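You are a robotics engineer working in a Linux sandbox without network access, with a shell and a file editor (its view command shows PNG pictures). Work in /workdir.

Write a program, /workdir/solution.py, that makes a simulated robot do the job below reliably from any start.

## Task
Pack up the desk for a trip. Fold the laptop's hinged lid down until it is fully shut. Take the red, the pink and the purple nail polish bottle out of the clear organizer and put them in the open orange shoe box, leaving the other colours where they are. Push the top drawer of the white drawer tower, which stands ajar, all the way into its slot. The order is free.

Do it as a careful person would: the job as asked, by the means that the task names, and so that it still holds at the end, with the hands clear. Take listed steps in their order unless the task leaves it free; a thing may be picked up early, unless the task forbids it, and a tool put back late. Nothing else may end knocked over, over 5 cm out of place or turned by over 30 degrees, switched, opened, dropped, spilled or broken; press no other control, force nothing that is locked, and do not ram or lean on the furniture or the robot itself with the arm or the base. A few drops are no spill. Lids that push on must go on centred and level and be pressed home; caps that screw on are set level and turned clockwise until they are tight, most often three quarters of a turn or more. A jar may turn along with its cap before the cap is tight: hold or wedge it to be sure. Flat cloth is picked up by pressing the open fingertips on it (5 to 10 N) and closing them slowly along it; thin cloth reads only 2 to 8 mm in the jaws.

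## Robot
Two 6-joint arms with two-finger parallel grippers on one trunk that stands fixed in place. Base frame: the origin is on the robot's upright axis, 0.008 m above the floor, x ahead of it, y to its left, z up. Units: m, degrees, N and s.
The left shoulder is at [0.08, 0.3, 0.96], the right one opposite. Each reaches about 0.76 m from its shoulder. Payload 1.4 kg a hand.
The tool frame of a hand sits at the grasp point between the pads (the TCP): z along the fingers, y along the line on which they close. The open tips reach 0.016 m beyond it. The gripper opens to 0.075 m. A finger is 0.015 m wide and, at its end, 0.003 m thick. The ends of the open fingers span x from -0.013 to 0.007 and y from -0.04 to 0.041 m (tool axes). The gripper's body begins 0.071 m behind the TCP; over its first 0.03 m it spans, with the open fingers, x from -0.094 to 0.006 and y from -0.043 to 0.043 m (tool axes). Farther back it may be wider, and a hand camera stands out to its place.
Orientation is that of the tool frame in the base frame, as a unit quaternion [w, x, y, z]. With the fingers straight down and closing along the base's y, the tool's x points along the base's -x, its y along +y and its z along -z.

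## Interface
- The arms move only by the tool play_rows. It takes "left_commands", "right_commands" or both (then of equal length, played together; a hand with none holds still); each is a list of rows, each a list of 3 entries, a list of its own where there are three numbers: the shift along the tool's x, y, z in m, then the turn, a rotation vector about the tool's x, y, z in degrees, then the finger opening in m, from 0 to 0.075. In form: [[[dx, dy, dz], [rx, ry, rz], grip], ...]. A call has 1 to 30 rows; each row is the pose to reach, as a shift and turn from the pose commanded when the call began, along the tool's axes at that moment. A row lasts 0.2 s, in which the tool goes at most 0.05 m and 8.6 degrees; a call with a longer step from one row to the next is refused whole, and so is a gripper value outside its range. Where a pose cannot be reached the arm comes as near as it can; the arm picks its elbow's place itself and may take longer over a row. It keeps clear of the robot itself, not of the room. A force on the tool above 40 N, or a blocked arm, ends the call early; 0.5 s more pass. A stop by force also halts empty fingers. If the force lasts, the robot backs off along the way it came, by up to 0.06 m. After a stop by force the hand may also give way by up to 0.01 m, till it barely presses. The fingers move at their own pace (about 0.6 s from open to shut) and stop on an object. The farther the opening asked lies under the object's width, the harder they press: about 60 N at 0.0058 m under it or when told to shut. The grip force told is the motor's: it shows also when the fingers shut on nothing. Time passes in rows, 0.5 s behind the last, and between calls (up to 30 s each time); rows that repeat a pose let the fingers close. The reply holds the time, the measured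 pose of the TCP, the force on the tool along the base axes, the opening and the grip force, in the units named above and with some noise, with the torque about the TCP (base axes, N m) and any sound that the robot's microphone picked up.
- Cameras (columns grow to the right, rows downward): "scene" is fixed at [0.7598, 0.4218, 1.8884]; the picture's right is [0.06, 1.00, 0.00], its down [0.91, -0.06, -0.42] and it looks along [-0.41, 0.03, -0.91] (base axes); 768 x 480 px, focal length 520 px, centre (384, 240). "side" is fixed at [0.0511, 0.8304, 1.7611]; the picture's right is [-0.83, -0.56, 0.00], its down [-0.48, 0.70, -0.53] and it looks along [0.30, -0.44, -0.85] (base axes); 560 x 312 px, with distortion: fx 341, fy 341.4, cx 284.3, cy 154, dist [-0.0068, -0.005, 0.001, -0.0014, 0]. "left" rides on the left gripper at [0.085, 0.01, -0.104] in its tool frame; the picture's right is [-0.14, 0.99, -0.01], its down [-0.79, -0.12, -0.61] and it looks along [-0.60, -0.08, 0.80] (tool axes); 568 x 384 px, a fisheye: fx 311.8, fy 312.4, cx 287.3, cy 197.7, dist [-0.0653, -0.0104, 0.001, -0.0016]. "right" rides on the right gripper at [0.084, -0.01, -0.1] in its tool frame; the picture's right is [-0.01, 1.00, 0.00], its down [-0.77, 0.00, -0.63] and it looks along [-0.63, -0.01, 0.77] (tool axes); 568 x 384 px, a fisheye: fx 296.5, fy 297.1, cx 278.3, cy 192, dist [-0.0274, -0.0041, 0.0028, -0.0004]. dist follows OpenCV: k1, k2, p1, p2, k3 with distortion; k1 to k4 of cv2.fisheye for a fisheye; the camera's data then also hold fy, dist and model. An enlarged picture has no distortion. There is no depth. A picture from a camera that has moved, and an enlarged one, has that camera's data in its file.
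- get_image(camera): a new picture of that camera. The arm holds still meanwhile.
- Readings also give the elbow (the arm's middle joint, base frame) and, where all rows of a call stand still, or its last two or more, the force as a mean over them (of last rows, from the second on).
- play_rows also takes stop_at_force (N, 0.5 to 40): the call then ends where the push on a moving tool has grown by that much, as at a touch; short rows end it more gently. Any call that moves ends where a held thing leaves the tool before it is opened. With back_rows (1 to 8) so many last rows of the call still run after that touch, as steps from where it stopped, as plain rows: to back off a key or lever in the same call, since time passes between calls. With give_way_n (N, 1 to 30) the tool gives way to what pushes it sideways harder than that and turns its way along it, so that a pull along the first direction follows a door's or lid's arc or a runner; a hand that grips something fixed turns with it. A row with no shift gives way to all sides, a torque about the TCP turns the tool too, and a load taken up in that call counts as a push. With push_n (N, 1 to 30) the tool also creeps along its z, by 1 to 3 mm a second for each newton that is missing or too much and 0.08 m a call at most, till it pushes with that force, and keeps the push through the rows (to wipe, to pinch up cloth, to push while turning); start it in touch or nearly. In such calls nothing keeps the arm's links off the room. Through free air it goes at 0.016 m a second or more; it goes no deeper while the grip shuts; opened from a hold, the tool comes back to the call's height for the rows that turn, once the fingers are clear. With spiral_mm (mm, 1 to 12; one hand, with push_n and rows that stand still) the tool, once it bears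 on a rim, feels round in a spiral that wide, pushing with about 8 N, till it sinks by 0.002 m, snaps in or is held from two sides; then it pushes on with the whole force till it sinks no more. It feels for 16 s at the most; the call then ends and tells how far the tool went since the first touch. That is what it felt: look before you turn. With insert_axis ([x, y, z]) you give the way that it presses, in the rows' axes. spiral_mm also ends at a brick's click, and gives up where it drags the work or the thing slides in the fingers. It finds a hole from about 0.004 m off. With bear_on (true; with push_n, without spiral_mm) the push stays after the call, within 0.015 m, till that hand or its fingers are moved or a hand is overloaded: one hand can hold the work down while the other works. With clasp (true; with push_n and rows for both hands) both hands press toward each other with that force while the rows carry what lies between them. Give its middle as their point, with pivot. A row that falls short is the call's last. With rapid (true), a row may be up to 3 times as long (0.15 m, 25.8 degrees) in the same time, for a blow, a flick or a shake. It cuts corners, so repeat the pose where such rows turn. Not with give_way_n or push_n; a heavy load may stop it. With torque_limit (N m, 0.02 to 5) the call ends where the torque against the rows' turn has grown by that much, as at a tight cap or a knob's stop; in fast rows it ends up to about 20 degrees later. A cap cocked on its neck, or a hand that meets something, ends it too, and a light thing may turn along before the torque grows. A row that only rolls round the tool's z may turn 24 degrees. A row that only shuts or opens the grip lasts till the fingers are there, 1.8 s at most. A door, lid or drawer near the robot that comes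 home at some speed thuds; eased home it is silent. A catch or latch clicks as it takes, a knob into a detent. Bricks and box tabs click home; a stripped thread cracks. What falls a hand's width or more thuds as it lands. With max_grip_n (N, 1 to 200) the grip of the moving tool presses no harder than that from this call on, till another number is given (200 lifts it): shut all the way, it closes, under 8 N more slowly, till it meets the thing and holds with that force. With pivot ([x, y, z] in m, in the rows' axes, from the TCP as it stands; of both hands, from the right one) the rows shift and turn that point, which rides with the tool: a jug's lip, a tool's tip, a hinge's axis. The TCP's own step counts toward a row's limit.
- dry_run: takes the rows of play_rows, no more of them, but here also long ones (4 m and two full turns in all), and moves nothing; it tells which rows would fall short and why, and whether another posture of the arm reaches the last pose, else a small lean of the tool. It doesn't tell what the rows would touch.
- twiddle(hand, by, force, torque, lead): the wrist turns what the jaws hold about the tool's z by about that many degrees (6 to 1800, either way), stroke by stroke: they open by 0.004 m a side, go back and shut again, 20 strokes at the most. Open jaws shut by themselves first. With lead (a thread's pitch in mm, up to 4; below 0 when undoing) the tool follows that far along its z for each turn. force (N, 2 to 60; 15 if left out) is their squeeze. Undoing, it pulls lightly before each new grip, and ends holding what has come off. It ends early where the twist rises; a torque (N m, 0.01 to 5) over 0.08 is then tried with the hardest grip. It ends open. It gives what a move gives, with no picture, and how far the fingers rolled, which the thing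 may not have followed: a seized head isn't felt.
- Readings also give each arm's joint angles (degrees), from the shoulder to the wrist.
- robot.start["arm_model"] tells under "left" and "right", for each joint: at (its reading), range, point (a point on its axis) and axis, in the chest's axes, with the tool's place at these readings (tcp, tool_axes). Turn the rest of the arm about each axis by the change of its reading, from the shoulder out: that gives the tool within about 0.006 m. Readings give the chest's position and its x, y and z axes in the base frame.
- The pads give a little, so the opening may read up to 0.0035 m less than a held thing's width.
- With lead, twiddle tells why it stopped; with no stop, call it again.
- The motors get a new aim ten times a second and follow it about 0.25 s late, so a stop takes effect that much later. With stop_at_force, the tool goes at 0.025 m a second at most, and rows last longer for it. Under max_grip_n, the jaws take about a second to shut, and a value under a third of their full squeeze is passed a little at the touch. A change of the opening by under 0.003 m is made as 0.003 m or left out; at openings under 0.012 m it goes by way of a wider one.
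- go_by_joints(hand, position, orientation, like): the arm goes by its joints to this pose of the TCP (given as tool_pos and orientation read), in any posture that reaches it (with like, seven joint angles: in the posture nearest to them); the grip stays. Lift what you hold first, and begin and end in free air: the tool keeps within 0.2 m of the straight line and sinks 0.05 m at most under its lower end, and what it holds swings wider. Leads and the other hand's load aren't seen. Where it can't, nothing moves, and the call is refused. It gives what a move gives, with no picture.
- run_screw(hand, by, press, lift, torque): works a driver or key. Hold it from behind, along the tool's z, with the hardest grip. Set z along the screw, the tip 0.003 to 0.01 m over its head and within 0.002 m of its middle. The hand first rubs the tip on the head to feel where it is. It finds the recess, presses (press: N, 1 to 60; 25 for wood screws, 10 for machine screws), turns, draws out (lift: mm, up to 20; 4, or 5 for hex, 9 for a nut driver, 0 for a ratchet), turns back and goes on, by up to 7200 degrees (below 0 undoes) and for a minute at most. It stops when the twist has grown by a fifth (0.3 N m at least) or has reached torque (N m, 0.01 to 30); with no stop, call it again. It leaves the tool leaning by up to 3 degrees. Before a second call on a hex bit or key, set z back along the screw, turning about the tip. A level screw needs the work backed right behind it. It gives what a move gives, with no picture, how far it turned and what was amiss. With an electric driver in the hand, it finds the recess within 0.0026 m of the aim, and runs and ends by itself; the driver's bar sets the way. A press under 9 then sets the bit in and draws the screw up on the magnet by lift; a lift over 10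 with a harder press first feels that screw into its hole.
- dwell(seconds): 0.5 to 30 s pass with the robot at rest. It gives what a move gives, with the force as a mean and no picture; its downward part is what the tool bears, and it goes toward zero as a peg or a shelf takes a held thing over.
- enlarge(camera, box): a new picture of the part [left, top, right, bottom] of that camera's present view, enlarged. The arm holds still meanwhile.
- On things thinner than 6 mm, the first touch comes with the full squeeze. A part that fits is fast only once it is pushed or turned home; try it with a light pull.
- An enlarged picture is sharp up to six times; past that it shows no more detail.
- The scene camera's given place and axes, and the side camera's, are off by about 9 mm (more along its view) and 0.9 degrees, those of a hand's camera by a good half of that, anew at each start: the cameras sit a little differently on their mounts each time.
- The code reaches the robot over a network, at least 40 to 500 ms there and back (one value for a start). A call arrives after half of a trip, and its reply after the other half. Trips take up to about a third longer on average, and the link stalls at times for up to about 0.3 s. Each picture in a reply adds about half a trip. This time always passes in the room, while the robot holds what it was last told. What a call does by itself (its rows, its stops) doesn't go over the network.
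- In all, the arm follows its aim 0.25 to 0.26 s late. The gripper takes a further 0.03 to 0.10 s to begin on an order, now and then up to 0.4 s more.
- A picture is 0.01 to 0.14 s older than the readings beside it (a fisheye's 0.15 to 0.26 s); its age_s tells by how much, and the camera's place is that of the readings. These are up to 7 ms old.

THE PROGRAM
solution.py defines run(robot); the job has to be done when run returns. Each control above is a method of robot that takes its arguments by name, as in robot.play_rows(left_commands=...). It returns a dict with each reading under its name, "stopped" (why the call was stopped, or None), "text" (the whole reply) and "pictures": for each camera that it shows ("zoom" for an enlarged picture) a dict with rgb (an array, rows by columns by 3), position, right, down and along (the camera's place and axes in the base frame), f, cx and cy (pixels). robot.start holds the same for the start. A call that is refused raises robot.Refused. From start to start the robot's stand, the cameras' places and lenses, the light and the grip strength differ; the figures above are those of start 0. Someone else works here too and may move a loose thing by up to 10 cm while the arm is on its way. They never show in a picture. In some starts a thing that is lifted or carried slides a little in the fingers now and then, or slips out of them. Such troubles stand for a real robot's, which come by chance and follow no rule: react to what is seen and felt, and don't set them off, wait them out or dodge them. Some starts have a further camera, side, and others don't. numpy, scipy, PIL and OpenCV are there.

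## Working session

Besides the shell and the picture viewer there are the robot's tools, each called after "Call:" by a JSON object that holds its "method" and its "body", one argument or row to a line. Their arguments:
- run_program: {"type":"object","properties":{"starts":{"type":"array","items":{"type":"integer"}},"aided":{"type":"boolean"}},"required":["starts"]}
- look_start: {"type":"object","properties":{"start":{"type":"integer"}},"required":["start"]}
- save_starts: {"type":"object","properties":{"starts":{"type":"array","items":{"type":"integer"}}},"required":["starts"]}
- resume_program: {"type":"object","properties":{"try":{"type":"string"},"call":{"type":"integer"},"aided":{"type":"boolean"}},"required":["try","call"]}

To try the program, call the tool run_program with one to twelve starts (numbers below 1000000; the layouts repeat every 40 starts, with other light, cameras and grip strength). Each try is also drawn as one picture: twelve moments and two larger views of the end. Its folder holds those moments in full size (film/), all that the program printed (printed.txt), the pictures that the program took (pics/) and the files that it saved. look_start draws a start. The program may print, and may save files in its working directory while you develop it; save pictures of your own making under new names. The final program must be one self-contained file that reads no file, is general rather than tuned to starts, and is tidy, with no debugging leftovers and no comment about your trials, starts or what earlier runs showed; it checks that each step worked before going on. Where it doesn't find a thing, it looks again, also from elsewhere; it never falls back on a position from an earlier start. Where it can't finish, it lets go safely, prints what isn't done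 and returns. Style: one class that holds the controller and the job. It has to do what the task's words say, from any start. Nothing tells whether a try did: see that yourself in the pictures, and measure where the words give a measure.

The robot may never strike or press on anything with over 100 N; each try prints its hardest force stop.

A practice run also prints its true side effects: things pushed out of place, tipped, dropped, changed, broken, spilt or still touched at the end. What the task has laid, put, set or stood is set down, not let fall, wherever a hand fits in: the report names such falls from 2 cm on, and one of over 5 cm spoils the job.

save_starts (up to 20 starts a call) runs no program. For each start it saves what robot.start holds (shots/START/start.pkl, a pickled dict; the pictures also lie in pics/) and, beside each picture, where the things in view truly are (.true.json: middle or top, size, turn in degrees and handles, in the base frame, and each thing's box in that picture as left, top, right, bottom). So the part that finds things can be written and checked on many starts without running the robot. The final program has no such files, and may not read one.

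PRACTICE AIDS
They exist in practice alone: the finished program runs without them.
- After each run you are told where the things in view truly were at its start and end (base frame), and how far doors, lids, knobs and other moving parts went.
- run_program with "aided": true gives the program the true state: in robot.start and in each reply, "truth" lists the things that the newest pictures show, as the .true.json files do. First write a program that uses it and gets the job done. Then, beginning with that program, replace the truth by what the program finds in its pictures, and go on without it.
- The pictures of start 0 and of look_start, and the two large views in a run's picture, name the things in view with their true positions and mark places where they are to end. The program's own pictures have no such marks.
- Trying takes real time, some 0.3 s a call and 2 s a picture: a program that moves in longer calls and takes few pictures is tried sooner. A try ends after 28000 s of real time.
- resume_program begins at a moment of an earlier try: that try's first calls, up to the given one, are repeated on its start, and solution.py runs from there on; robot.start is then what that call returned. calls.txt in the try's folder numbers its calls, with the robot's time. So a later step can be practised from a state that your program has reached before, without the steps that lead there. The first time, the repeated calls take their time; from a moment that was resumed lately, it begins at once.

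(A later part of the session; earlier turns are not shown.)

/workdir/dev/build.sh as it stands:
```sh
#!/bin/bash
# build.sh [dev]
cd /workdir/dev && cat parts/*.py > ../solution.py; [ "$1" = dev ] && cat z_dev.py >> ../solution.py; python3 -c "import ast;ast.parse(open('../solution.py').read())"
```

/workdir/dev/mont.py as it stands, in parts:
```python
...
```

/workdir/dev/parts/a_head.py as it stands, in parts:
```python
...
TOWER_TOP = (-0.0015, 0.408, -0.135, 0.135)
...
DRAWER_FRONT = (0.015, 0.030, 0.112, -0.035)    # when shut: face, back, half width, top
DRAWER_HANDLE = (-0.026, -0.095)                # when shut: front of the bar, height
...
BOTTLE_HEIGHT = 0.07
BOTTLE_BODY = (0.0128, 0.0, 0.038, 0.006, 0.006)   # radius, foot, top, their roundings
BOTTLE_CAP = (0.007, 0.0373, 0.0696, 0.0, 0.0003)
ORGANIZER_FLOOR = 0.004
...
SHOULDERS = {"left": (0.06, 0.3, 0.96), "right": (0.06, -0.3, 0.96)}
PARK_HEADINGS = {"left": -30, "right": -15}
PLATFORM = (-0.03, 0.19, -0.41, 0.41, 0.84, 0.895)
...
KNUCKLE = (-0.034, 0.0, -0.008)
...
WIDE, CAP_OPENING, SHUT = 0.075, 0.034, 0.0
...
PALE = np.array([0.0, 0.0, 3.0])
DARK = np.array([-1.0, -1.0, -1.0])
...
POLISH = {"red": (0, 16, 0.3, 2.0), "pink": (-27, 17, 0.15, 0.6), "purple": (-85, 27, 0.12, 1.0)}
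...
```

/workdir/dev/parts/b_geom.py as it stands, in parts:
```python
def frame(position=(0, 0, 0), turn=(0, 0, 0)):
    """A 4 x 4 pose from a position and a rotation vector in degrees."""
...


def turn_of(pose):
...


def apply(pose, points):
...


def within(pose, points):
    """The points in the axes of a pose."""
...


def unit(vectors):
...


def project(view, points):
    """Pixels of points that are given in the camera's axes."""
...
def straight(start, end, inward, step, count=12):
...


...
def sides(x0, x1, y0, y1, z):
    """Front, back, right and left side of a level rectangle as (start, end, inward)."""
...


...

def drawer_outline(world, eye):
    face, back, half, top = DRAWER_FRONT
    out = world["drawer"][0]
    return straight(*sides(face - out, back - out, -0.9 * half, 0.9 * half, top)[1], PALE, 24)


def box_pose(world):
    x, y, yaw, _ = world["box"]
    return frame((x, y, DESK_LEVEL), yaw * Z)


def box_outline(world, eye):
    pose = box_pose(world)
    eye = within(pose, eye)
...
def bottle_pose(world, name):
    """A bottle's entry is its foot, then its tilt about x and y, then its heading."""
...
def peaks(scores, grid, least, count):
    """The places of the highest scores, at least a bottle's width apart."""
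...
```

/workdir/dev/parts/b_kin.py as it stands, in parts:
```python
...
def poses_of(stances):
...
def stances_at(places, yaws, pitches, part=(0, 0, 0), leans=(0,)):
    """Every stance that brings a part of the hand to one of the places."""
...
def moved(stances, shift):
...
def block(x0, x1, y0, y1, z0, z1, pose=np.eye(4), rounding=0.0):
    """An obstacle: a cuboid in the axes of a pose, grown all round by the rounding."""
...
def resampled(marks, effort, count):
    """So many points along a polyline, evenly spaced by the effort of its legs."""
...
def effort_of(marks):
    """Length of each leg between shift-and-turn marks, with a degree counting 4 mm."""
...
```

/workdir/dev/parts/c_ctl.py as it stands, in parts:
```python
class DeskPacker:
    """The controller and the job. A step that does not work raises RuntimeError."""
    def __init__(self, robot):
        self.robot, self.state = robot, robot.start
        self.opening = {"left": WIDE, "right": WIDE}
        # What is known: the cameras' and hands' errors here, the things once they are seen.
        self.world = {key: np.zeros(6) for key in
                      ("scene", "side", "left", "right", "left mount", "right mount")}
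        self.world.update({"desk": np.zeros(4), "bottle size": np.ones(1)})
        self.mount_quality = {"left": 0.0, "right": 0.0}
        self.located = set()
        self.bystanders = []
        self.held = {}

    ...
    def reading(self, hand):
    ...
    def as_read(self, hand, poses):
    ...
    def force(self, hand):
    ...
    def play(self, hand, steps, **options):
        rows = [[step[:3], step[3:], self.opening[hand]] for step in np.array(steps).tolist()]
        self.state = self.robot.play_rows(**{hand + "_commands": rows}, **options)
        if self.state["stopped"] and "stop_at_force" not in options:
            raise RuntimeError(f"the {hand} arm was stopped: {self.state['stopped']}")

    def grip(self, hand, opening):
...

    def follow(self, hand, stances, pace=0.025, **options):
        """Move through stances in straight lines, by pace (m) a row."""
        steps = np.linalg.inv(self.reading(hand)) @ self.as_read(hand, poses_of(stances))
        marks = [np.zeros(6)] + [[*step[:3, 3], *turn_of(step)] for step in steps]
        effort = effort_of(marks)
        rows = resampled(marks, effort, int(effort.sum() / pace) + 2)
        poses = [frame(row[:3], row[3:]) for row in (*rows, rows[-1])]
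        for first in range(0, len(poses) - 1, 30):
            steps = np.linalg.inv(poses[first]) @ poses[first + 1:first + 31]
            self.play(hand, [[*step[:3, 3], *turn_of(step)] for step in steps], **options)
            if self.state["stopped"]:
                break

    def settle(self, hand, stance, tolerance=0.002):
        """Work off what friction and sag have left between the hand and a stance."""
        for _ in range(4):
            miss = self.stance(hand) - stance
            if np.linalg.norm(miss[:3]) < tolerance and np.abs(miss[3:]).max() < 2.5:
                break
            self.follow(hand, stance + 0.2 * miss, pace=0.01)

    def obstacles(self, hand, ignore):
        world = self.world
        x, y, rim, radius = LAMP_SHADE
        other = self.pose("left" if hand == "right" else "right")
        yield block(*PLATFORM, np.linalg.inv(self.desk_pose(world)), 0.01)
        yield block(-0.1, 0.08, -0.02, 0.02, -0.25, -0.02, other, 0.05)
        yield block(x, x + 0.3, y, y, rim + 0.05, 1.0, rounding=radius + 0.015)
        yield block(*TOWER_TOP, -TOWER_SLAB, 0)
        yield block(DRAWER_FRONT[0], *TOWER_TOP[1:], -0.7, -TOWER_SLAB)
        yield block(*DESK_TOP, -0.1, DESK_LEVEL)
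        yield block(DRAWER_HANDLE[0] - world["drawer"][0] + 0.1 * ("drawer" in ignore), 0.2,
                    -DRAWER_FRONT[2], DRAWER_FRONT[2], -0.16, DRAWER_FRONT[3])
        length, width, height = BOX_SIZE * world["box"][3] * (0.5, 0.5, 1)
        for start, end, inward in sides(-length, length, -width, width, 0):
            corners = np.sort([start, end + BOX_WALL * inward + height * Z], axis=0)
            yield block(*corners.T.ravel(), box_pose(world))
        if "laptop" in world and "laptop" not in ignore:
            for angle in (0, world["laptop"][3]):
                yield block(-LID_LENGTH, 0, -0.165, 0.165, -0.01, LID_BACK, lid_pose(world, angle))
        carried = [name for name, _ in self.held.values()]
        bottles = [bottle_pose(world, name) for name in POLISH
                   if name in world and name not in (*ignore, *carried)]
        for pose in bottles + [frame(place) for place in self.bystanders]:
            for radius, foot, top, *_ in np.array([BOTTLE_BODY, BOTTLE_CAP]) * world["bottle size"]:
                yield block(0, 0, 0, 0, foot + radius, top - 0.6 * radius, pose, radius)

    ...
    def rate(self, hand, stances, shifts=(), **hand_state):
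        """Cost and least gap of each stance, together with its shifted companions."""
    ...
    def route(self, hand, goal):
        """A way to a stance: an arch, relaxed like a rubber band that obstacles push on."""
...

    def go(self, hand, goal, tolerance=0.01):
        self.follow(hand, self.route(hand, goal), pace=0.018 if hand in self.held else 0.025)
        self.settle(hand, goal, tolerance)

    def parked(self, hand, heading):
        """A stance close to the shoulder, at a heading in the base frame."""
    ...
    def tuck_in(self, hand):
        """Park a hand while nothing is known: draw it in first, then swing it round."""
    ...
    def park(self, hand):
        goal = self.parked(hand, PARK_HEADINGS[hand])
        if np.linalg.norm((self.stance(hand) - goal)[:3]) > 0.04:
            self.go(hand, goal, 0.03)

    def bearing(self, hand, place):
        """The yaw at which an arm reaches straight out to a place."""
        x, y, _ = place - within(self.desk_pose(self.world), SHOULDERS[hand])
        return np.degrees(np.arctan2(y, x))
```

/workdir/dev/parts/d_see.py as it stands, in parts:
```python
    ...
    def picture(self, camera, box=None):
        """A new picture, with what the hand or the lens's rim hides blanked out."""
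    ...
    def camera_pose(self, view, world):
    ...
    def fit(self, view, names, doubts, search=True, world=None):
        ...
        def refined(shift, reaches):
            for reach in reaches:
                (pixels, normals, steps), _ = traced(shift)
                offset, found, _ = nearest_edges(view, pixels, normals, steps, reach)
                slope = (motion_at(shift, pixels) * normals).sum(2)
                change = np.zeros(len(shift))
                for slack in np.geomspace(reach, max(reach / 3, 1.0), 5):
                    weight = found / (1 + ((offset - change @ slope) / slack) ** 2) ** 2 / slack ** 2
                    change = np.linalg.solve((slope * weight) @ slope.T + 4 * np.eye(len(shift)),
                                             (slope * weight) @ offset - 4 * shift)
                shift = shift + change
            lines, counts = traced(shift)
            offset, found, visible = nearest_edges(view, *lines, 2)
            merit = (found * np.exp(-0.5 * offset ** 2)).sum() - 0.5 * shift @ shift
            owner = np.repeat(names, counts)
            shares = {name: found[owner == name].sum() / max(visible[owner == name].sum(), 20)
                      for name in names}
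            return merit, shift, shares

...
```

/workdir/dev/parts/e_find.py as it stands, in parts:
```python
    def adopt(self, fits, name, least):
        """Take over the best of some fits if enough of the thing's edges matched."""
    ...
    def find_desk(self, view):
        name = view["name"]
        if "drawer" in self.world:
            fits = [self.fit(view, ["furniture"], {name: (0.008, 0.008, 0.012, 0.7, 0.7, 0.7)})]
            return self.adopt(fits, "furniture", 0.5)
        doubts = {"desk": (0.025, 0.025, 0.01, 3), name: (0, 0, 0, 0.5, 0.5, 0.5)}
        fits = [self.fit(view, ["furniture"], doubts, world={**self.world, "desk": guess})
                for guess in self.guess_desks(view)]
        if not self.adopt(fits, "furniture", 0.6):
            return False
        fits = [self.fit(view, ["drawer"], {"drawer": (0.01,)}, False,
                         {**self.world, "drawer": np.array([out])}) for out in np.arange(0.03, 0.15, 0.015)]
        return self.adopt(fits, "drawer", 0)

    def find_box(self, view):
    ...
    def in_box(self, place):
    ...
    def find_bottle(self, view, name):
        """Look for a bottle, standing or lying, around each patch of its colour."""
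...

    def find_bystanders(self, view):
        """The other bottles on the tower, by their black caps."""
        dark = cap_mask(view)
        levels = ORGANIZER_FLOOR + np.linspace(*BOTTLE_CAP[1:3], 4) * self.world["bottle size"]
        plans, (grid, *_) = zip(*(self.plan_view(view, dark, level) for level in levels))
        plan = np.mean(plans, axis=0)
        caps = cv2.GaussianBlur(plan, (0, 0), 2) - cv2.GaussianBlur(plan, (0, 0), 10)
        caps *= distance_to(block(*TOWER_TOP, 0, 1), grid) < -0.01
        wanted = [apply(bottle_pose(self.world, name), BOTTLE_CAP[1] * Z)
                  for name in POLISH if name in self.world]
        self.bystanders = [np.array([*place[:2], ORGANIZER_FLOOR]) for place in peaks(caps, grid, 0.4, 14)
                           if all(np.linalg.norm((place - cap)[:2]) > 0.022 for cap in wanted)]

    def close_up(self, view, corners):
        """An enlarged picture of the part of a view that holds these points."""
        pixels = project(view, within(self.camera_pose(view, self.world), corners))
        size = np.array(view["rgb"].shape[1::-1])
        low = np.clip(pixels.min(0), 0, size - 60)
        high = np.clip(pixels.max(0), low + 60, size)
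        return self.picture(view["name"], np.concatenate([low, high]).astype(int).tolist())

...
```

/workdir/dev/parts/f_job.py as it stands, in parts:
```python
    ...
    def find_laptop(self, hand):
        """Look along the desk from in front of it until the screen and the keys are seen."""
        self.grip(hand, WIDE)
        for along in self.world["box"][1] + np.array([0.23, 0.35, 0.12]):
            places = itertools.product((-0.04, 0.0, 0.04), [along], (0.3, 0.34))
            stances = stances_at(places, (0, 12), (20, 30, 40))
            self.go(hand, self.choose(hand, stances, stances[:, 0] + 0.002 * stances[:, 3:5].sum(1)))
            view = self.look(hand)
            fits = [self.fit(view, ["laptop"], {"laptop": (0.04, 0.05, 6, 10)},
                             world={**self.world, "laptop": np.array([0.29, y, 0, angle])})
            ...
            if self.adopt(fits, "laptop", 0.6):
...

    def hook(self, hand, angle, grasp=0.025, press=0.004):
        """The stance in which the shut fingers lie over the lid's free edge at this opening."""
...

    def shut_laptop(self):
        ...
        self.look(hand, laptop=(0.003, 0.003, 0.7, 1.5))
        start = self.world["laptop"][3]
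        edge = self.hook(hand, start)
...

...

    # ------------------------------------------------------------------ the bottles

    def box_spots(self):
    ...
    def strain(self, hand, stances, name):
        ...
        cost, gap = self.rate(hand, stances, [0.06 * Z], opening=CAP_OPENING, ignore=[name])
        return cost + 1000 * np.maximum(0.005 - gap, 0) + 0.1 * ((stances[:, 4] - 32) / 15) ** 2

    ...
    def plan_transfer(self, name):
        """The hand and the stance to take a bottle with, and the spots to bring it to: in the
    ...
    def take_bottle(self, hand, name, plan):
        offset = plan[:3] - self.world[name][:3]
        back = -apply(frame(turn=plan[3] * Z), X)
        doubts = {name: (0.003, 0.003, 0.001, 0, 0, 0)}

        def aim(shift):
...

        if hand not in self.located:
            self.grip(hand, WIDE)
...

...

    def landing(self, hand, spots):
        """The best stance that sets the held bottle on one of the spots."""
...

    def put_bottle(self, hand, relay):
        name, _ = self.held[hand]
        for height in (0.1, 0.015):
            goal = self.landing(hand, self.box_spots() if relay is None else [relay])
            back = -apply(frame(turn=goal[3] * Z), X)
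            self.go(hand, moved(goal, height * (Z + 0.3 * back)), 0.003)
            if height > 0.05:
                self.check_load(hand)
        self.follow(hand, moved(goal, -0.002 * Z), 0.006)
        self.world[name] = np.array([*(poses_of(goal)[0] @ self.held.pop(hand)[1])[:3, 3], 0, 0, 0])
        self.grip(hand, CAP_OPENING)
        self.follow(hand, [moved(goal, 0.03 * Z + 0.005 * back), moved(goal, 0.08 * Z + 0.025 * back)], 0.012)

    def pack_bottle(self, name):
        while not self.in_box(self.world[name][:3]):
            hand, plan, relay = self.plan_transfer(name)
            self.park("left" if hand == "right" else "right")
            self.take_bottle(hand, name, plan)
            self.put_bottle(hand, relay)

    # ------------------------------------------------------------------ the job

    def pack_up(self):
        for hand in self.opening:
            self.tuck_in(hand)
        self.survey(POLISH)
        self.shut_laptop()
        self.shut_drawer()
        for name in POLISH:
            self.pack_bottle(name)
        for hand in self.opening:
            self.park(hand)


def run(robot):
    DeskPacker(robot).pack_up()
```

View /workdir/dev/m.png

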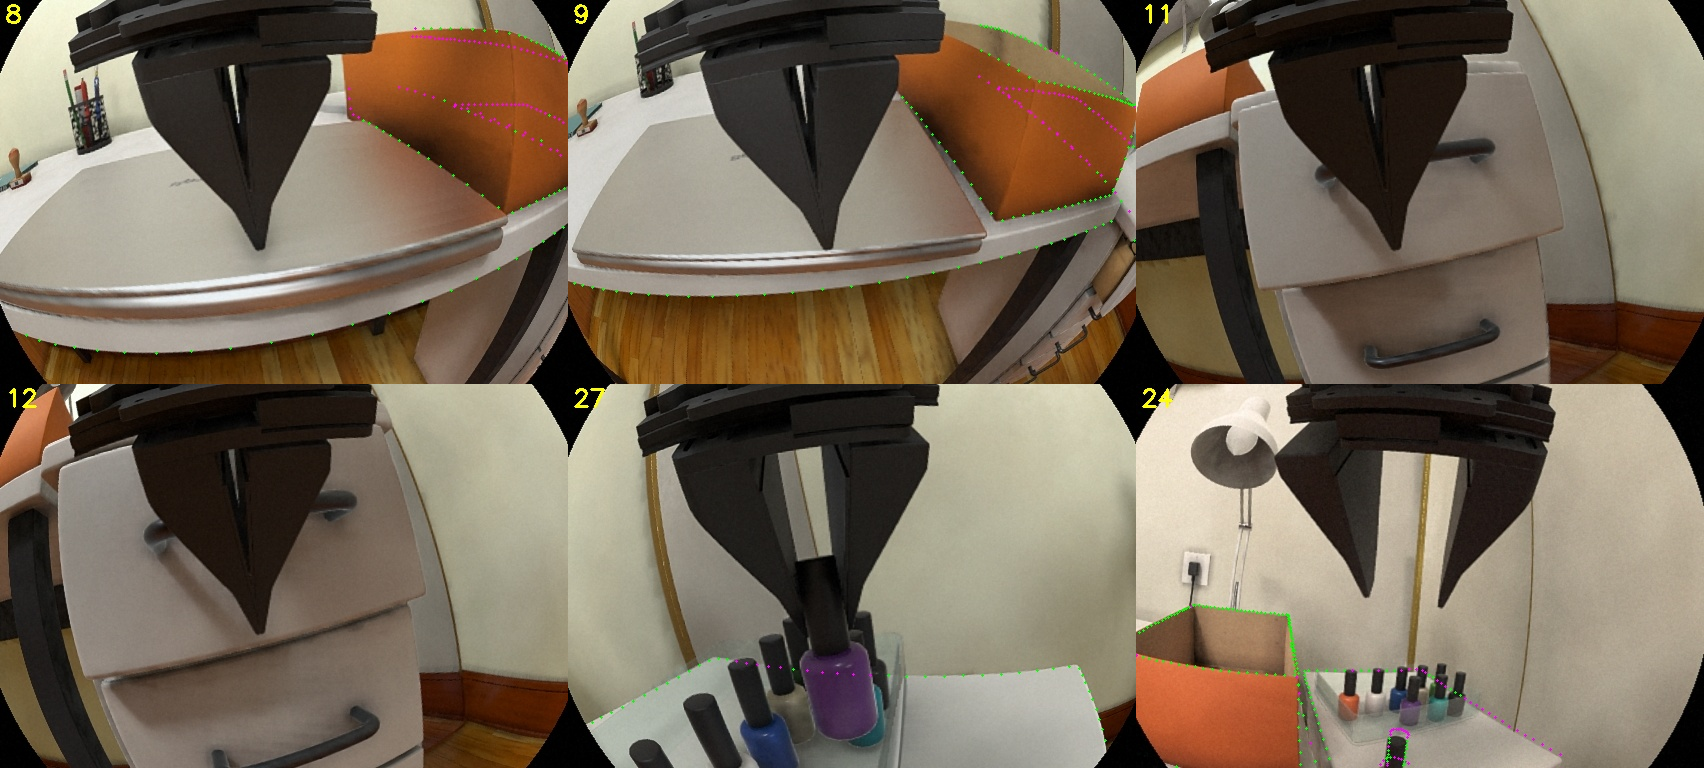

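```bash
cd /workdir/dev; python3 - <<'EOF'
import re
s=open('parts/a_head.py').read()
s=s.replace('(0.0128, 0.0, 0.038','(0.0131, 0.0, 0.038').replace('(0.007, 0.0373','(0.0072, 0.0373')
s=re.sub(r'DRAWER_HANDLE = .*','DRAWER_HANDLE = (-0.021, -0.095, 0.0045, 0.04)  # its bar when shut: x, z, radius, half length',s)
open('parts/a_head.py','w').write(s)

s=open('parts/b_geom.py').read()
a=s.index('def drawer_outline');b=s.index('def box_pose')
s=s[:a]+'''def drawer_outline(world, eye):
    face, back, half, top = DRAWER_FRONT
    x, z, radius, length = DRAWER_HANDLE
    out = world["drawer"][0]
    panel = sides(face - out, back - out, -0.9 * half, 0.9 * half, top)[1]
    bar = np.array([x - out, 0, z])
    across = radius * unit(np.cross(Y, eye - bar))
    return np.concatenate([straight(*panel, PALE * (out > back + 0.005), 20)] + [
        straight(bar + side - length * Y, bar + side + length * Y, -unit(side), DARK)
        for side in (across, -across)])


'''+s[b:]
open('parts/b_geom.py','w').write(s)

s=open('parts/c_ctl.py').read()
s=s.replace('''        self.bystanders = []
''','''        self.aim = {}
        self.bystanders = []
''')
s=s.replace('''        if self.state["stopped"] and "stop_at_force" not in options:''','''        if self.state["stopped"]:''')
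a=s.index('    def follow');b=s.index('    def settle')
s=s[:a]+'''    def follow(self, hand, stances, pace=0.025, touching=False):
        """Move through stances in straight lines, by pace (m) a row.

        A hand that touches something lags behind its aim. Its way then counts from the last
        aim, not from where it is, so that the lag is not carried along into free air.
        """
        aims = self.as_read(hand, poses_of(stances))
        steps = np.linalg.inv(self.aim[hand] if touching else self.reading(hand)) @ aims
        self.aim[hand] = aims[-1]
        marks = [np.zeros(6)] + [[*step[:3, 3], *turn_of(step)] for step in steps]
        effort = effort_of(marks)
        rows = resampled(marks, effort, int(effort.sum() / pace) + 2)
        poses = [frame(row[:3], row[3:]) for row in (*rows, rows[-1])]
        for first in range(0, len(poses) - 1, 30):
            steps = np.linalg.inv(poses[first]) @ poses[first + 1:first + 31]
            self.play(hand, [[*step[:3, 3], *turn_of(step)] for step in steps])

'''+s[b:]
s=s.replace('''    def obstacles(''','''    def press_home(self, hand, home, direction):
        """Push on until the hand stalls at its home stance; returns how far short it stays."""
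        short = [np.inf, np.inf]
        for lead in np.arange(0, 0.12, 0.008):
            self.follow(hand, moved(home, lead * direction), 0.01, touching=True)
            short.append((home - self.stance(hand))[:3] @ direction)
            stalled = short[-3] - short[-1] < 0.006 and short[-1] < 0.006
            if stalled or np.linalg.norm(self.force(hand)) > 34:
                break
        return short[-1]

    def obstacles(''')
s=s.replace('''        other = self.pose("left" if hand == "right" else "right")
''','''        other = poses_of(self.parked(OTHER[hand], PARK_HEADINGS[OTHER[hand]]))[0]
''')
s=s.replace('DRAWER_HANDLE[0] - world["drawer"][0] + 0.1','DRAWER_HANDLE[0] - world["drawer"][0] - 0.005 + 0.1')
s=s.replace('''    def go(self, hand, goal, tolerance=0.01):
''','''    def go(self, hand, goal, tolerance=0.012):
        self.park(OTHER[hand])
''')
s=s.replace('''> 0.04:
            self.go(hand, goal, 0.03)''','''> 0.05:
            self.follow(hand, self.route(hand, goal))''')
s=s[:s.index('    def bearing')]
open('parts/c_ctl.py','w').write(s)
s=open('parts/a_head.py').read()
s=s.replace('PARK_HEADINGS =','OTHER = {"left": "right", "right": "left"}\nPARK_HEADINGS =').replace('"right": -15}','"right": -40}')
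open('parts/a_head.py','w').write(s)

s=open('parts/d_see.py').read()
s=s.replace('''            shares = {name: found[owner == name].sum() / max(visible[owner == name].sum(), 20)
                      for name in names}''','''            shares = {name: found[owner == name].sum() / max(visible[owner == name].sum(), 20)
                      for name in names}''')
open('parts/d_see.py','w').write(s)

s=open('parts/e_find.py').read()
a=s.index('    def close_up')
s=s[:a]+'''    def close_up(self, view, region):
        """An enlarged picture of the part of a view that holds a block."""
        pose, half, _ = region
        corners = apply(pose, list(itertools.product((-1, 1), repeat=3)) * half)
        pixels = project(view, within(self.camera_pose(view, self.world), corners))
        size = np.array(view["rgb"].shape[1::-1])
        low = np.clip(pixels.min(0), 0, size - 60)
        high = np.clip(pixels.max(0), low + 60, size)
        return self.picture(view["name"], np.concatenate([low, high]).astype(int).tolist())

    def overviews(self):
        """Pictures of the fixed cameras in which the furniture and the box were found."""
        for camera in ("scene", "side"):
            if camera in self.robot.start["pictures"]:
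                view = self.picture(camera)
                if camera in self.located or self.find_desk(view):
                    self.located.add(camera)
                    if self.find_box(view):
                        yield view

    def vantages(self):
        """Pictures in which to look for bottles, the handiest first."""
        for count, view in enumerate(self.overviews()):
            tower = self.close_up(view, block(*TOWER_TOP, 0, BOTTLE_HEIGHT))
            if count == 0:
                self.find_caps(tower)
            yield tower
            yield self.close_up(view, block(-0.2, 0.2, -0.2, 0.2, 0, 0.1, box_pose(self.world)))
        if "box" not in self.world:
            raise RuntimeError("the desk and the shoe box were not found")
        yield self.inspect(["left"], apply(box_pose(self.world), -0.07 * X), 0.3)
        yield self.inspect(SHOULDERS, (0.12, 0.05, 0), 0.26)

    def survey(self):
        """With the arms out of the way, find the box and the bottles anew."""
        missing = list(POLISH)
        for view in self.vantages():
            missing = [name for name in missing if not self.find_bottle(view, name)]
            if not missing:
                break
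        self.world = {key: value for key, value in self.world.items() if key not in missing}
        for name in POLISH.keys() & self.world.keys():
            cap = apply(bottle_pose(self.world, name), 0.055 * Z)
            self.bystanders = [p for p in self.bystanders if np.linalg.norm((p - cap)[:2]) > 0.022]

    def inspect(self, hands, place, height, **things):
        """Look down at a place from in front of it with the hand that gets there best."""
        options = []
        for hand in hands:
            stances = np.concatenate([
                stances_at([apply(frame(place, yaw * Z), (-back, 0, 0)) * (1, 1, 0) + height * Z],
                           [yaw], range(10, 36, 5), HAND_CAMERA)
                for yaw in range(-30, 31, 15) for back in (0.16, 0.2, 0.24)])
            cost = self.rate(hand, stances, opening=WIDE)[0]
            cost += np.abs(stances[:, 3:5]) @ (0.002, 0.01) - stances[:, 0]
            options.append((cost.min(), hand, stances[cost.argmin()]))
        _, hand, stance = min(options)
        self.go(hand, stance)
        self.grip(hand, WIDE)
        return self.look(hand, **things)

    def look(self, hand, **things):
        """Find where a hand truly is by its camera; the things may shift within their doubts."""
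        view = self.picture(hand)
        if self.opening[hand] == WIDE and self.mount_quality[hand] < 0.95:
            doubts = {hand + " mount": (0.004, 0.004, 0.008, 0.3, 0.3, 0.3)}
            fit = self.fit({**view, "log": view["whole"]}, ["fingers"], doubts)
            if self.adopt([fit], "fingers", max(0.65, self.mount_quality[hand])):
                self.mount_quality[hand] = fit[1]["fingers"]
        doubts = {hand: np.repeat((0.007, 1.5) if hand in self.located else (0.02, 3.5), 3),
                  "box": (0.001, 0.001, 0.2, 0.004), "bottle size": (0.01,), **things}
        names = ["furniture", "box", *things]
        world, shares = self.fit(view, names, doubts)
        if shares["box"] < 0.45 and next(self.overviews(), None):
            world, shares = self.fit(view, names, doubts)
        if max(shares.values()) < 0.55 or any(shares[name] < 0.45 for name in things):
            raise RuntimeError(f"the {hand} camera does not show what was expected")
        self.world = world
        self.located.add(hand)
        return view

'''
a=s.index('        wanted = [apply(bottle_pose');b=s.index('    def close_up')
s=s[:a]+'''        self.bystanders = [np.array([x, y, ORGANIZER_FLOOR]) for x, y, _ in peaks(caps, grid, 0.4, 14)]

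'''+s[b:]
s=s.replace('def find_bystanders','def find_caps').replace('"""The other bottles on the tower, by their black caps."""','"""Note every bottle that stands on the tower, by its black cap."""')
s=s.replace('''        fits = [self.fit(view, ["drawer"], {"drawer": (0.01,)}, False,
                         {**self.world, "drawer": np.array([out])}) for out in np.arange(0.03, 0.15, 0.015)]
        return self.adopt(fits, "drawer", 0)
''','''        return self.find_drawer(view, 0)

    def find_drawer(self, view, least=0.5):
        fits = [self.fit(view, ["drawer"], {"drawer": (0.01,)}, False, {**self.world, "drawer": out})
                for out in np.arange(0, 0.13, 0.007)[:, None]]
        return self.adopt(fits, "drawer", least)
''')
open('parts/e_find.py','w').write(s)
s=open('parts/a_head.py').read()
s=s.replace('PAD = ','HAND_CAMERA = (0.085, 0.0, -0.1)\nPAD = ')
open('parts/a_head.py','w').write(s)

s=open('parts/f_job.py').read()
a=s.index('        start = self.world["laptop"][3]');b=s.index('    # ------------------------------------------------------------------ the bottles')
s=s[:a]+'''        arc = [self.hook(hand, angle) for angle in np.linspace(self.world["laptop"][3], 0, 12)]
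        self.follow(hand, [moved(arc[0], 0.03 * Z), moved(arc[0], 0.018 * Z)], 0.012)
        self.settle(hand, moved(arc[0], 0.018 * Z), 0.005)
        self.follow(hand, arc, 0.01)
        short = self.press_home(hand, arc[-1], -Z)
        self.follow(hand, moved(arc[-1], (-0.02, 0, 0.16)), touching=True)
        if short > 0.007 or self.sees_screen(self.look(hand), self.world["laptop"][1]):
            raise RuntimeError("the laptop's lid is not shut")
        self.world["laptop"] = self.world["laptop"] * (1, 1, 1, 0)

    # ------------------------------------------------------------------ the drawer

    def drawer_gap(self, hand):
        if not self.find_drawer(self.inspect([hand], (-0.04, 0, 0), 0.2)):
            raise RuntimeError("the drawer's handle was not seen")
        return self.world["drawer"][0]

    def shut_drawer(self):
        """Push on the handle's bar with the back of the shut fingers."""
        x, z, radius, _ = DRAWER_HANDLE
        stances = stances_at([(x - radius, y, z) for y in (-0.012, 0, 0.012)],
                             range(-45, 46, 5), [55], KNUCKLE)
        ready = -(self.world["drawer"][0] + 0.03) * X
        costs = {hand: self.rate(hand, stances, [ready, 0.05 * X], opening=SHUT, ignore=["tower"])[0]
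                 + 0.005 * np.abs(stances[:, 3]) for hand in SHOULDERS}
        hand = min(costs, key=lambda hand: costs[hand].min())
        home = stances[costs[hand].argmin()]
        ready = moved(home, -(self.drawer_gap(hand) + 0.03) * X)
        self.grip(hand, SHUT)
        self.go(hand, ready, 0.006)
        self.press_home(hand, home, X)
        self.follow(hand, ready, 0.02, touching=True)
        if self.drawer_gap(hand) > 0.004:
            raise RuntimeError("the drawer is not home")

'''+s[b:]
a=s.index('            view = self.look(hand)\n            fits');b=s.index('    def hook')
s=s[:a]+'''            if self.sees_screen(self.look(hand), along + 0.06):
                return
        raise RuntimeError("no open laptop was seen")

    def sees_screen(self, view, along):
        fits = [self.fit(view, ["laptop"], {"laptop": (0.04, 0.05, 6, 10)},
                         world={**self.world, "laptop": np.array([0.29, y, 0, angle])})
                for y in (along - 0.1, along, along + 0.1) for angle in (45, 75, 105)]
        return self.adopt(fits, "laptop", 0.7)

'''+s[b:]
s=s.replace('''+ 0.1 * ((stances[:, 4] - 32) / 15) ** 2''','''+ ((stances[:, 3:5] - (0, 32)) / (110, 45)) ** 2 @ (1, 1)''')
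a=s.index('        if hand not in self.located:');b=s.index('    def landing')
s=s[:a]+'''        self.inspect([hand], self.world[name][:3], 0.24, **doubts)
        self.grip(hand, CAP_OPENING)
        self.go(hand, aim(0.04 * Z), 0.004)
        self.look(hand, **doubts)
        self.settle(hand, aim(0.035 * Z), 0.003)
        self.follow(hand, aim(0.012 * Z), 0.01)
        self.look(hand, **doubts)
        self.settle(hand, aim(0.01 * Z))
        self.grip(hand, 0.023)
        self.follow(hand, aim(-0.001 * Z), 0.006)
        self.held[hand] = name, np.linalg.inv(self.pose(hand)) @ bottle_pose(self.world, name)
        self.grip(hand, SHUT)
        self.follow(hand, [aim((0.005, -0.002, 0.025)), aim((0.005, -0.002, 0.085))], 0.012)
        self.check_load(hand)

    def check_load(self, hand):
        """Make sure that the bottle is still in the fingers, and see how it sits there."""
        name, seat = self.held[hand]
        if self.state[hand + "_grip_width"] < 0.006:
            raise RuntimeError(f"the {name} bottle is not in the fingers")
        view = self.look(hand)
        pose = self.pose(hand) @ seat
        tilt = np.degrees(np.cross(Z, pose[:3, 2]))
        self.world[name] = np.array([*pose[:3, 3], *tilt])
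        if self.adopt([self.fit(view, [name], {name: (0.004, 0.004, 0.004, 6, 6, 0)})], name, 0.5):
            self.held[hand] = name, np.linalg.inv(self.pose(hand)) @ bottle_pose(self.world, name)

'''+s[b:]
s=s.replace('''        back = -apply(frame(turn=plan[3] * Z), X)
''','')
a=s.index('    def put_bottle')
s=s[:a]+'''    def put_bottle(self, hand, relay):
        name, _ = self.held[hand]
        for height in (0.14 if relay is None else 0.06, 0.015):
            goal = self.landing(hand, self.box_spots() if relay is None else [relay])
            up = apply(frame(turn=goal[3] * Z), (-0.3, 0, 1))
            self.go(hand, moved(goal, height * up), 0.002 + 0.05 * height)
            if height > 0.05:
                self.check_load(hand)
        self.follow(hand, moved(goal, -0.002 * Z), 0.006)
        self.world[name] = np.array([*(poses_of(goal)[0] @ self.held.pop(hand)[1])[:3, 3], 0, 0, 0])
        self.grip(hand, CAP_OPENING)
        self.follow(hand, [moved(goal, 0.02 * Z), moved(goal, 0.09 * up)], 0.012)

    def pack_bottle(self, name):
        for _ in range(3):
            if name not in self.world:
                raise RuntimeError(f"the {name} bottle was not found")
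            if self.in_box(self.world[name][:3]):
                return
            if np.abs(self.world[name][3:5]).max() > 45:
                raise RuntimeError(f"the {name} bottle lies")
            hand, plan, relay = self.plan_transfer(name)
            self.take_bottle(hand, name, plan)
            self.put_bottle(hand, relay)
            if relay is None and not self.find_bottle(self.inspect([hand], self.world[name][:3], 0.3), name):
                raise RuntimeError(f"the {name} bottle is not seen in the box")
        raise RuntimeError(f"the {name} bottle is not in the box")

    # ------------------------------------------------------------------ the job

    def withdraw(self):
        """After trouble: get clear, set down what is held, and park both arms."""
        for hand in self.opening:
            if hand in self.held and self.state[hand + "_grip_width"] < 0.006:
                self.world.pop(self.held.pop(hand)[0])
            if hand in self.held:
                self.put_bottle(hand, None)
            if "box" in self.world:
                self.park(hand)

    def pack_up(self):
        steps = {"shut the laptop": self.shut_laptop, "push the drawer home": self.shut_drawer}
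        for name in POLISH:
            steps[f"put the {name} bottle in the box"] = lambda name=name: self.pack_bottle(name)
        for hand in self.opening:
            self.tuck_in(hand)
        surveyed = False
        for _ in range(3):
            for label, step in list(steps.items()):
                try:
                    if not surveyed:
                        self.withdraw()
                        self.survey()
                        surveyed = True
                    step()
                    del steps[label]
                except (RuntimeError, self.robot.Refused) as trouble:
                    print(f"Could not {label} yet: {trouble}")
                    surveyed = False
        self.withdraw()
        self.survey()
        for label in steps:
            print(f"Not done: {label}")


def run(robot):
    DeskPacker(robot).pack_up()
'''
open('parts/f_job.py','w').write(s)
EOF
./build.sh dev
```

```text
(no output)
```

Call:
{"method": "run_program", "body": {
  "starts": [3,31,24,0]
}}

```text
start 3: the program ran to its end; ended at 325 s after 172 calls; force stops 4, the hardest at 43 N; side effects: none; picture: runs/008_start3/film.png
truly, at the start (base frame, m): laptop lid middle [0.228, 0.715, 0.872], turned to 65.4 degrees (shut 0.0, open 125.0); nail polish bottle middle [0.554, 0.393, 0.783], turned 137.0 degrees; shoe box middle [0.438, 0.515, 0.81], turned 48.0 degrees; nail polish bottle middle [0.573, 0.358, 0.783], turned 31.0 degrees; nail polish bottle middle [0.601, 0.331, 0.783], turned -70.0 degrees; top drawer tower drawer middle [0.562, 0.257, 0.632], slid to 0.05 (shut 0.0, open 0.274); laptop middle [0.184, 0.666, 0.761], turned -42.0 degrees; rent card middle [-0.126, 0.957, 0.754], turned 46.0 degrees
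truly, at the end (base frame, m): laptop lid middle [0.194, 0.676, 0.83], turned to 31.5 degrees (shut 0.0, open 125.0); nail polish bottle middle [0.412, 0.471, 0.793], turned 151.0 degrees; shoe box middle [0.439, 0.516, 0.81], turned 48.0 degrees; nail polish bottle middle [0.372, 0.494, 0.793], turned 45.0 degrees; nail polish bottle middle [0.381, 0.443, 0.793], turned -55.0 degrees; top drawer tower drawer middle [0.596, 0.294, 0.632], slid to -0.0 (shut 0.0, open 0.274); nail polish bottle middle [0.625, 0.3, 0.783], turned -52.0 degrees; nail polish bottle middle [0.648, 0.271, 0.783], turned -52.0 degrees
truly, parts that move: laptop lid turns from 0 (shut) to 125 (open) degrees: 65.4 at the start, 31.5 to 65.4 on the way, 31.5 at the end; top drawer tower drawer slides from 0 (shut) to 274 (open) mm: 50 at the start, -0 to 50 on the way, -0 at the end; desk lamp switch slides from 0 (shut) to 2 (open) mm: -0 at the start, -0 to -0 on the way, -0 at the end; second drawer tower drawer slides from 0 (shut) to 274 (open) mm: 0 at the start, 0 to 0 on the way, 0 at the end; third drawer tower drawer slides from 0 (shut) to 274 (open) mm: 0 at the start, 0 to 0 on the way, 0 at the end
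Could not shut the laptop yet: the left arm was stopped: stopped in row 20 (left hand): the force on the tool passed its limit at 42 N (the readings are from after the stop); the commanded pose is now the measured one
Could not push the drawer home yet: the right arm was stopped: stopped in row 2 (right hand): the force on the tool passed its limit at 40 N (the readings are from after the stop); the commanded pose is now the measured one
Could not put the purple bottle in the box yet: the left arm was stopped: stopped in row 6 (left hand): the force on the tool passed its limit at 40 N (the readings are from after the stop); the commanded pose is now the measured one
Could not shut the laptop yet: the laptop's lid is not shut
Could not shut the laptop yet: the left arm was stopped: stopped in row 2 (left hand): the force on the tool passed its limit at 43 N (the readings are from after the stop); the commanded pose is now the measured one
Not done: shut the laptop
t 323.7 351 pics 42

start 31: the program ran to its end; ended at 480 s after 240 calls; force stops 0; side effects: none; picture: runs/008_start31/film.png
truly, at the start (base frame, m): laptop lid middle [0.777, 0.338, 0.877], turned to 74.8 degrees (shut 0.0, open 125.0); nail polish bottle middle [0.658, -0.137, 0.781], turned -38.0 degrees; shoe box middle [0.717, 0.053, 0.809], turned -7.0 degrees; nail polish bottle middle [0.655, -0.181, 0.781], turned -131.0 degrees; nail polish bottle middle [0.652, -0.219, 0.781], turned -4.0 degrees; top drawer tower drawer middle [0.578, -0.197, 0.632], slid to 0.05 (shut 0.0, open 0.274); nail polish bottle middle [0.658, -0.29, 0.781], turned -88.0 degrees; nail polish bottle middle [0.657, -0.255, 0.781], turned -88.0 degrees; thread spool middle [0.488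, -0.253, 0.616], turned -89.0 degrees; thread spool middle [0.493, -0.209, 0.616], turned -109.0 degrees; thread spool middle [0.533, -0.258, 0.616], turned -104.0 degrees; thread spool middle [0.539, -0.212, 0.616], turned -88.0 degrees; thread spool middle [0.494, -0.162, 0.616], turned -110.0 degrees; laptop middle [0.694, 0.348, 0.761], turned -97.0 degrees; nail polish bottle middle [0.703, -0.29, 0.781], turned -88.0 degrees; nail polish bottle middle [0.702, -0.254, 0.781], turned -88.0 degrees
truly, at the end (base frame, m): laptop lid middle [0.702, 0.344, 0.835], turned to 34.5 degrees (shut 0.0, open 125.0); nail polish bottle middle [0.663, 0.057, 0.791], turned -52.0 degrees; shoe box middle [0.718, 0.053, 0.809], turned -7.0 degrees; nail polish bottle middle [0.737, 0.109, 0.791], turned -84.0 degrees; nail polish bottle middle [0.665, 0.102, 0.771], turned -90.0 degrees; top drawer tower drawer middle [0.628, -0.203, 0.632], slid to -0.0 (shut 0.0, open 0.274)
truly, parts that move: laptop lid turns from 0 (shut) to 125 (open) degrees: 74.8 at the start, 34.5 to 74.8 on the way, 34.5 at the end; top drawer tower drawer slides from 0 (shut) to 274 (open) mm: 50 at the start, -0 to 50 on the way, -0 at the end; laptop power button slides from 0 (shut) to 2 (open) mm: -0 at the start, -0 to -0 on the way, -0 at the end; second drawer tower drawer slides from 0 (shut) to 274 (open) mm: 0 at the start, 0 to 0 on the way, 0 at the end; third drawer tower drawer slides from 0 (shut) to 274 (open) mm: 0 at the start, 0 to 0 on the way, 0 at the end
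Could not shut the laptop yet: the laptop's lid is not shut
Could not put the purple bottle in the box yet: the purple bottle is not seen in the box
Could not shut the laptop yet: the laptop's lid is not shut
Could not shut the laptop yet: no open laptop was seen
Not done: shut the laptop
t 478.3 517 pics 52

start 24: the program ran to its end; ended at 299 s after 170 calls; force stops 0; side effects: none; picture: runs/008_start24/film.png
truly, at the start (base frame, m): laptop lid middle [0.631, 0.605, 0.879], turned to 65.9 degrees (shut 0.0, open 125.0); nail polish bottle middle [0.596, 0.137, 0.787], turned 90.0 degrees; shoe box middle [0.635, 0.314, 0.821], turned 2.0 degrees; nail polish bottle middle [0.6, 0.093, 0.787], turned -8.0 degrees; nail polish bottle middle [0.611, 0.05, 0.787], turned 69.0 degrees; top drawer tower drawer middle [0.538, 0.045, 0.639], slid to 0.05 (shut 0.0, open 0.274); nail polish bottle middle [0.619, -0.031, 0.787], turned -84.0 degrees; laptop middle [0.565, 0.602, 0.768], turned -88.0 degrees; thread spool middle [0.458, -0.025, 0.623], turned -80.0 degrees; nail polish bottle middle [0.615, 0.008, 0.787], turned -84.0 degrees; thread spool middle [0.504, -0.023, 0.623], turned -95.0 degrees; nail polish bottle middle [0.666, -0.028, 0.787], turned -84.0 degrees; thread spool middle [0.456, 0.02, 0.623], turned -100.0 degrees; nail polish bottle middle [0.662, 0.013, 0.787], turned -84.0 degrees; thread spool middle [0.502, 0.024, 0.623], turned -79.0 degrees
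truly, at the end (base frame, m): laptop lid middle [0.566, 0.595, 0.84], turned to 33.3 degrees (shut 0.0, open 125.0); nail polish bottle middle [0.556, 0.31, 0.798], turned 89.0 degrees; shoe box middle [0.635, 0.314, 0.821], turned 2.0 degrees; nail polish bottle middle [0.552, 0.272, 0.798], turned -23.0 degrees; nail polish bottle middle [0.547, 0.352, 0.798], turned 77.0 degrees; top drawer tower drawer middle [0.588, 0.047, 0.639], slid to -0.0 (shut 0.0, open 0.274); nail polish bottle middle [0.649, 0.139, 0.787], turned -84.0 degrees; nail polish bottle middle [0.615, 0.008, 0.787], turned -84.0 degrees
truly, parts that move: laptop lid turns from 0 (shut) to 125 (open) degrees: 65.9 at the start, 33.3 to 65.9 on the way, 33.3 at the end; top drawer tower drawer slides from 0 (shut) to 274 (open) mm: 50 at the start, -0 to 50 on the way, -0 at the end; desk lamp switch slides from 0 (shut) to 2 (open) mm: -0 at the start, -0 to -0 on the way, -0 at the end; second drawer tower drawer slides from 0 (shut) to 274 (open) mm: 0 at the start, 0 to 0 on the way, 0 at the end; laptop power button slides from 0 (shut) to 2 (open) mm: -0 at the start, -0 to -0 on the way, -0 at the end
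Could not shut the laptop yet: the laptop's lid is not shut
Could not put the red bottle in the box yet: the red bottle is not seen in the box
Could not shut the laptop yet: the laptop's lid is not shut
Could not shut the laptop yet: no open laptop was seen
Not done: shut the laptop
t 295.0 331 pics 41

start 0: the program ran to its end; ended at 329 s after 156 calls; force stops 1, the hardest at 51 N; side effects: none; picture: runs/008_start0/film.png
truly, at the start (base frame, m): laptop lid middle [0.264, 0.75, 0.87], turned to 65.3 degrees (shut 0.0, open 125.0); nail polish bottle middle [0.588, 0.404, 0.78], turned -22.0 degrees; shoe box middle [0.48, 0.555, 0.813], turned 49.0 degrees; nail polish bottle middle [0.621, 0.384, 0.78], turned -47.0 degrees; nail polish bottle middle [0.652, 0.354, 0.78], turned -12.0 degrees; top drawer tower drawer middle [0.61, 0.3, 0.631], slid to 0.05 (shut 0.0, open 0.274); nail polish bottle middle [0.612, 0.438, 0.78], turned -33.0 degrees; thread spool middle [0.502, 0.283, 0.614], turned -34.0 degrees; nail polish bottle middle [0.646, 0.416, 0.78], turned -33.0 degrees; thread spool middle [0.534, 0.25, 0.614], turned -54.0 degrees; nail polish bottle middle [0.687, 0.338, 0.78], turned -33.0 degrees; nail polish bottle middle [0.68, 0.395, 0.78], turned -33.0 degrees; thread spool middle [0.572, 0.223, 0.614], turned -53.0 degrees; make-up organizer middle [0.69, 0.402, 0.767], turned -33.0 degrees; nail polish bottle middle [0.718, 0.319, 0.78], turned -33.0 degrees; nail polish bottle middle [0.711, 0.375, 0.78], turned -33.0 degrees
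truly, at the end (base frame, m): laptop lid middle [0.231, 0.71, 0.834], turned to 34.5 degrees (shut 0.0, open 125.0); nail polish bottle middle [0.425, 0.493, 0.79], turned -22.0 degrees; shoe box middle [0.48, 0.555, 0.813], turned 49.0 degrees; nail polish bottle middle [0.443, 0.449, 0.79], turned -48.0 degrees; nail polish bottle middle [0.396, 0.516, 0.79], turned 48.0 degrees; top drawer tower drawer middle [0.643, 0.338, 0.631], slid to -0.0 (shut 0.0, open 0.274); left wardrobe door middle [-0.009, -0.742, 1.132], turned to 0.0 degrees (shut 0.0, open 108.0)
truly, parts that move: laptop lid turns from 0 (shut) to 125 (open) degrees: 65.3 at the start, 34.5 to 65.3 on the way, 34.5 at the end; top drawer tower drawer slides from 0 (shut) to 274 (open) mm: 50 at the start, -0 to 50 on the way, -0 at the end; left wardrobe door turns from 0 (shut) to 108 (open) degrees: 0 at the start, 0 to 0 on the way, 0 at the end; desk lamp switch slides from 0 (shut) to 2 (open) mm: -0 at the start, -0 to -0 on the way, -0 at the end; second drawer tower drawer slides from 0 (shut) to 274 (open) mm: 0 at the start, 0 to 0 on the way, 0 at the end; third drawer tower drawer slides from 0 (shut) to 274 (open) mm: 0 at the start, 0 to 0 on the way, 0 at the end
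Could not shut the laptop yet: the left arm was stopped: stopped in row 24 (left hand): the force on the tool passed its limit at 51 N (the readings are from after the stop); the commanded pose is now the measured one
Could not put the red bottle in the box yet: the red bottle is not seen in the box
Could not put the pink bottle in the box yet: the pink bottle is not seen in the box
Could not put the purple bottle in the box yet: the purple bottle is not seen in the box
Could not shut the laptop yet: the laptop's lid is not shut
Could not shut the laptop yet: no open laptop was seen
Not done: shut the laptop
t 325.9 344 pics 48
```

```bash
cd /workdir; dev/lg runs/008_start24/log.txt | sed -n 27,42p | cut -c1-150; echo;  dev/lg runs/008_start3/log.txt | grep -B4 -m3 '!!' | cut -c1-130; dev/lg runs/008_start3/log.txt | grep -c 'out of reach'; grep -n 'adopt laptop' runs/008_start24/log.txt | dev/lg; ls runs/008_start24/film | head -30; cd dev;python3 mont.py 3 300 ../runs/008_start24/v00{3,4,5}.jpg ../runs/008_start0/v00{3,4,5}.jpg
```

```text
 24.3 route left [.162 .514 .272 -.063 47.5 ] n 12 gap .017 at 11 obst 33 of 37 .2s
 26.9 l 9 [.159 .518 .276] [ 48 ] F [-7 -3 -2] g .0 
 26.9 pic 4 left 
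 26.9 fit {furniture: .21, box: .56, laptop: .97} left:[.015 .003 -.004 2.289 1.978 1.786] box:[.211 .263 -.341 1.067] S[1] laptop:[.262 .553 -.2 65.6
 29.2 l 5 [.187 .513 .231] [- 47 -1] F [-5 -2 -3] g .0 
 30.5 l 3 [.186 .513 .24] [ 47 -] F [7 5 2] g .0 
 36.1 l 25 [.129 .526 .165] [-1 43 7] F [-7 -4 22] g .0 
 37.1 l 2 [.138 .532 .147] [-1 44 7] F [2  13] g .0 
 38.2 l 2 [.141 .533 .141] [-1 44 8] F [2  13] g .0 
 39.2 l 2 [.142 .534 .138] [-1 44 8] F [1 - 15] g .0 
 40.2 l 2 [.142 .534 .137] [-1 45 8] F [-1 -3 18] g .0 
 41.2 l 2 [.143 .535 .136] [-1 45 8] F [-3 -3 19] g .0 
 42.3 l 2 [.143 .535 .136] [-1 45 8] F [-5 -4 23] g .0 
 43.3 l 2 [.143 .535 .133] [-1 45 8] F [-7 -5 25] g .0 
 44.3 l 2 [.142 .535 .128] [-1 45 8] F [-9 -5 26] g .0 
 45.4 l 2 [.142 .534 .126] [-2 45 8] F [-11 -7 28] g .0 

 27.8 fit {furniture: .34, box: .8, laptop: 1.0} left:[-.02 .006 -.014 2.655 2.614 -5.738] box:[.208 .26 -.228 .972] S[1] laptop:[
 30.4 l 6 [.182 .511 .247] [ 36 1] F [ 1 2] g .0 
 31.4 l 2 [.18 .51 .241] [ 35 ] F [- 1 -] g .0 
 36.0 l 25 [.164 .519 .204] [-3 52 6] F [ -2 2] g .0 stopped in row 20 (left hand): the force on the tool passed its limit at 42 N
 36.0 !! shut_laptop RuntimeError(the left arm was stopped: stopped in row 20 (left hand): the force on the tool passed its limit 
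--
 62.3 r 2 [-.044 -.01 -.145] [1 50 ] F [-16 -1 10] g .0 stops so far: 1, the hardest at 42 N
 63.4 r 2 [-.036 -.01 -.144] [1 50 ] F [-17 -2 11] g .0 stops so far: 1, the hardest at 42 N
 64.4 r 2 [-.028 -.01 -.144] [1 50 ] F [-16 -1 11] g .0 stops so far: 1, the hardest at 42 N
 65.5 r 2 [-.031 -.011 -.148] [1 47 ] F [4 -1 -1] g .0 stopped in row 2 (right hand): the force on the tool passed its limit at 40
 65.5 !! shut_drawer RuntimeError(the right arm was stopped: stopped in row 2 (right hand): the force on the tool passed its limit
--
 198.8 l 3 [.118 .258 .106] [ 37 -1] F [-6 1 17] g .0143 stops so far: 2, the hardest at 42 N
 200.1 l 3 [.118 .258 .104] [- 37 -1] F [-7 2 20] g .0143 stops so far: 2, the hardest at 42 N
 201.3 l 3 [.118 .258 .103] [- 37 -1] F [-6  21] g .0143 stops so far: 2, the hardest at 42 N
 203.1 l 6 [.124 .256 .107] [ 40 -1] F [-2  6] g .0143 stopped in row 6 (left hand): the force on the tool passed its limit at 40 
 203.1 !! put_bottle RuntimeError(the left arm was stopped: stopped in row 6 (left hand): the force on the tool passed its limit a
0
25: 19.5 adopt laptop True [1 1 1 1] [.263 .554 -.063 65.66]
267: 231.7 adopt laptop False [.556 .52 .512 .512] [.262 .553 -.2 65.661]
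272: 235.1 adopt laptop True [.896 .896 .654 .654] [.254 .55 -2.39 40.56]
335: 282.2 adopt laptop False [.424 .37 .37 .356] [.253 .548 -2.213 40.218]
340: 285.8 adopt laptop False [.542 .535 .382 .37] [.253 .548 -2.213 40.218]
345: 290.3 adopt laptop False [.377 .321 .278 .271] [.253 .548 -2.213 40.218]
00_0s.png
01_20s.png
02_46s.png
03_61s.png
04_80s.png
05_106s.png
06_128s.png
07_161s.png
08_195s.png
09_232s.png
10_272s.png
11_299s.png
```

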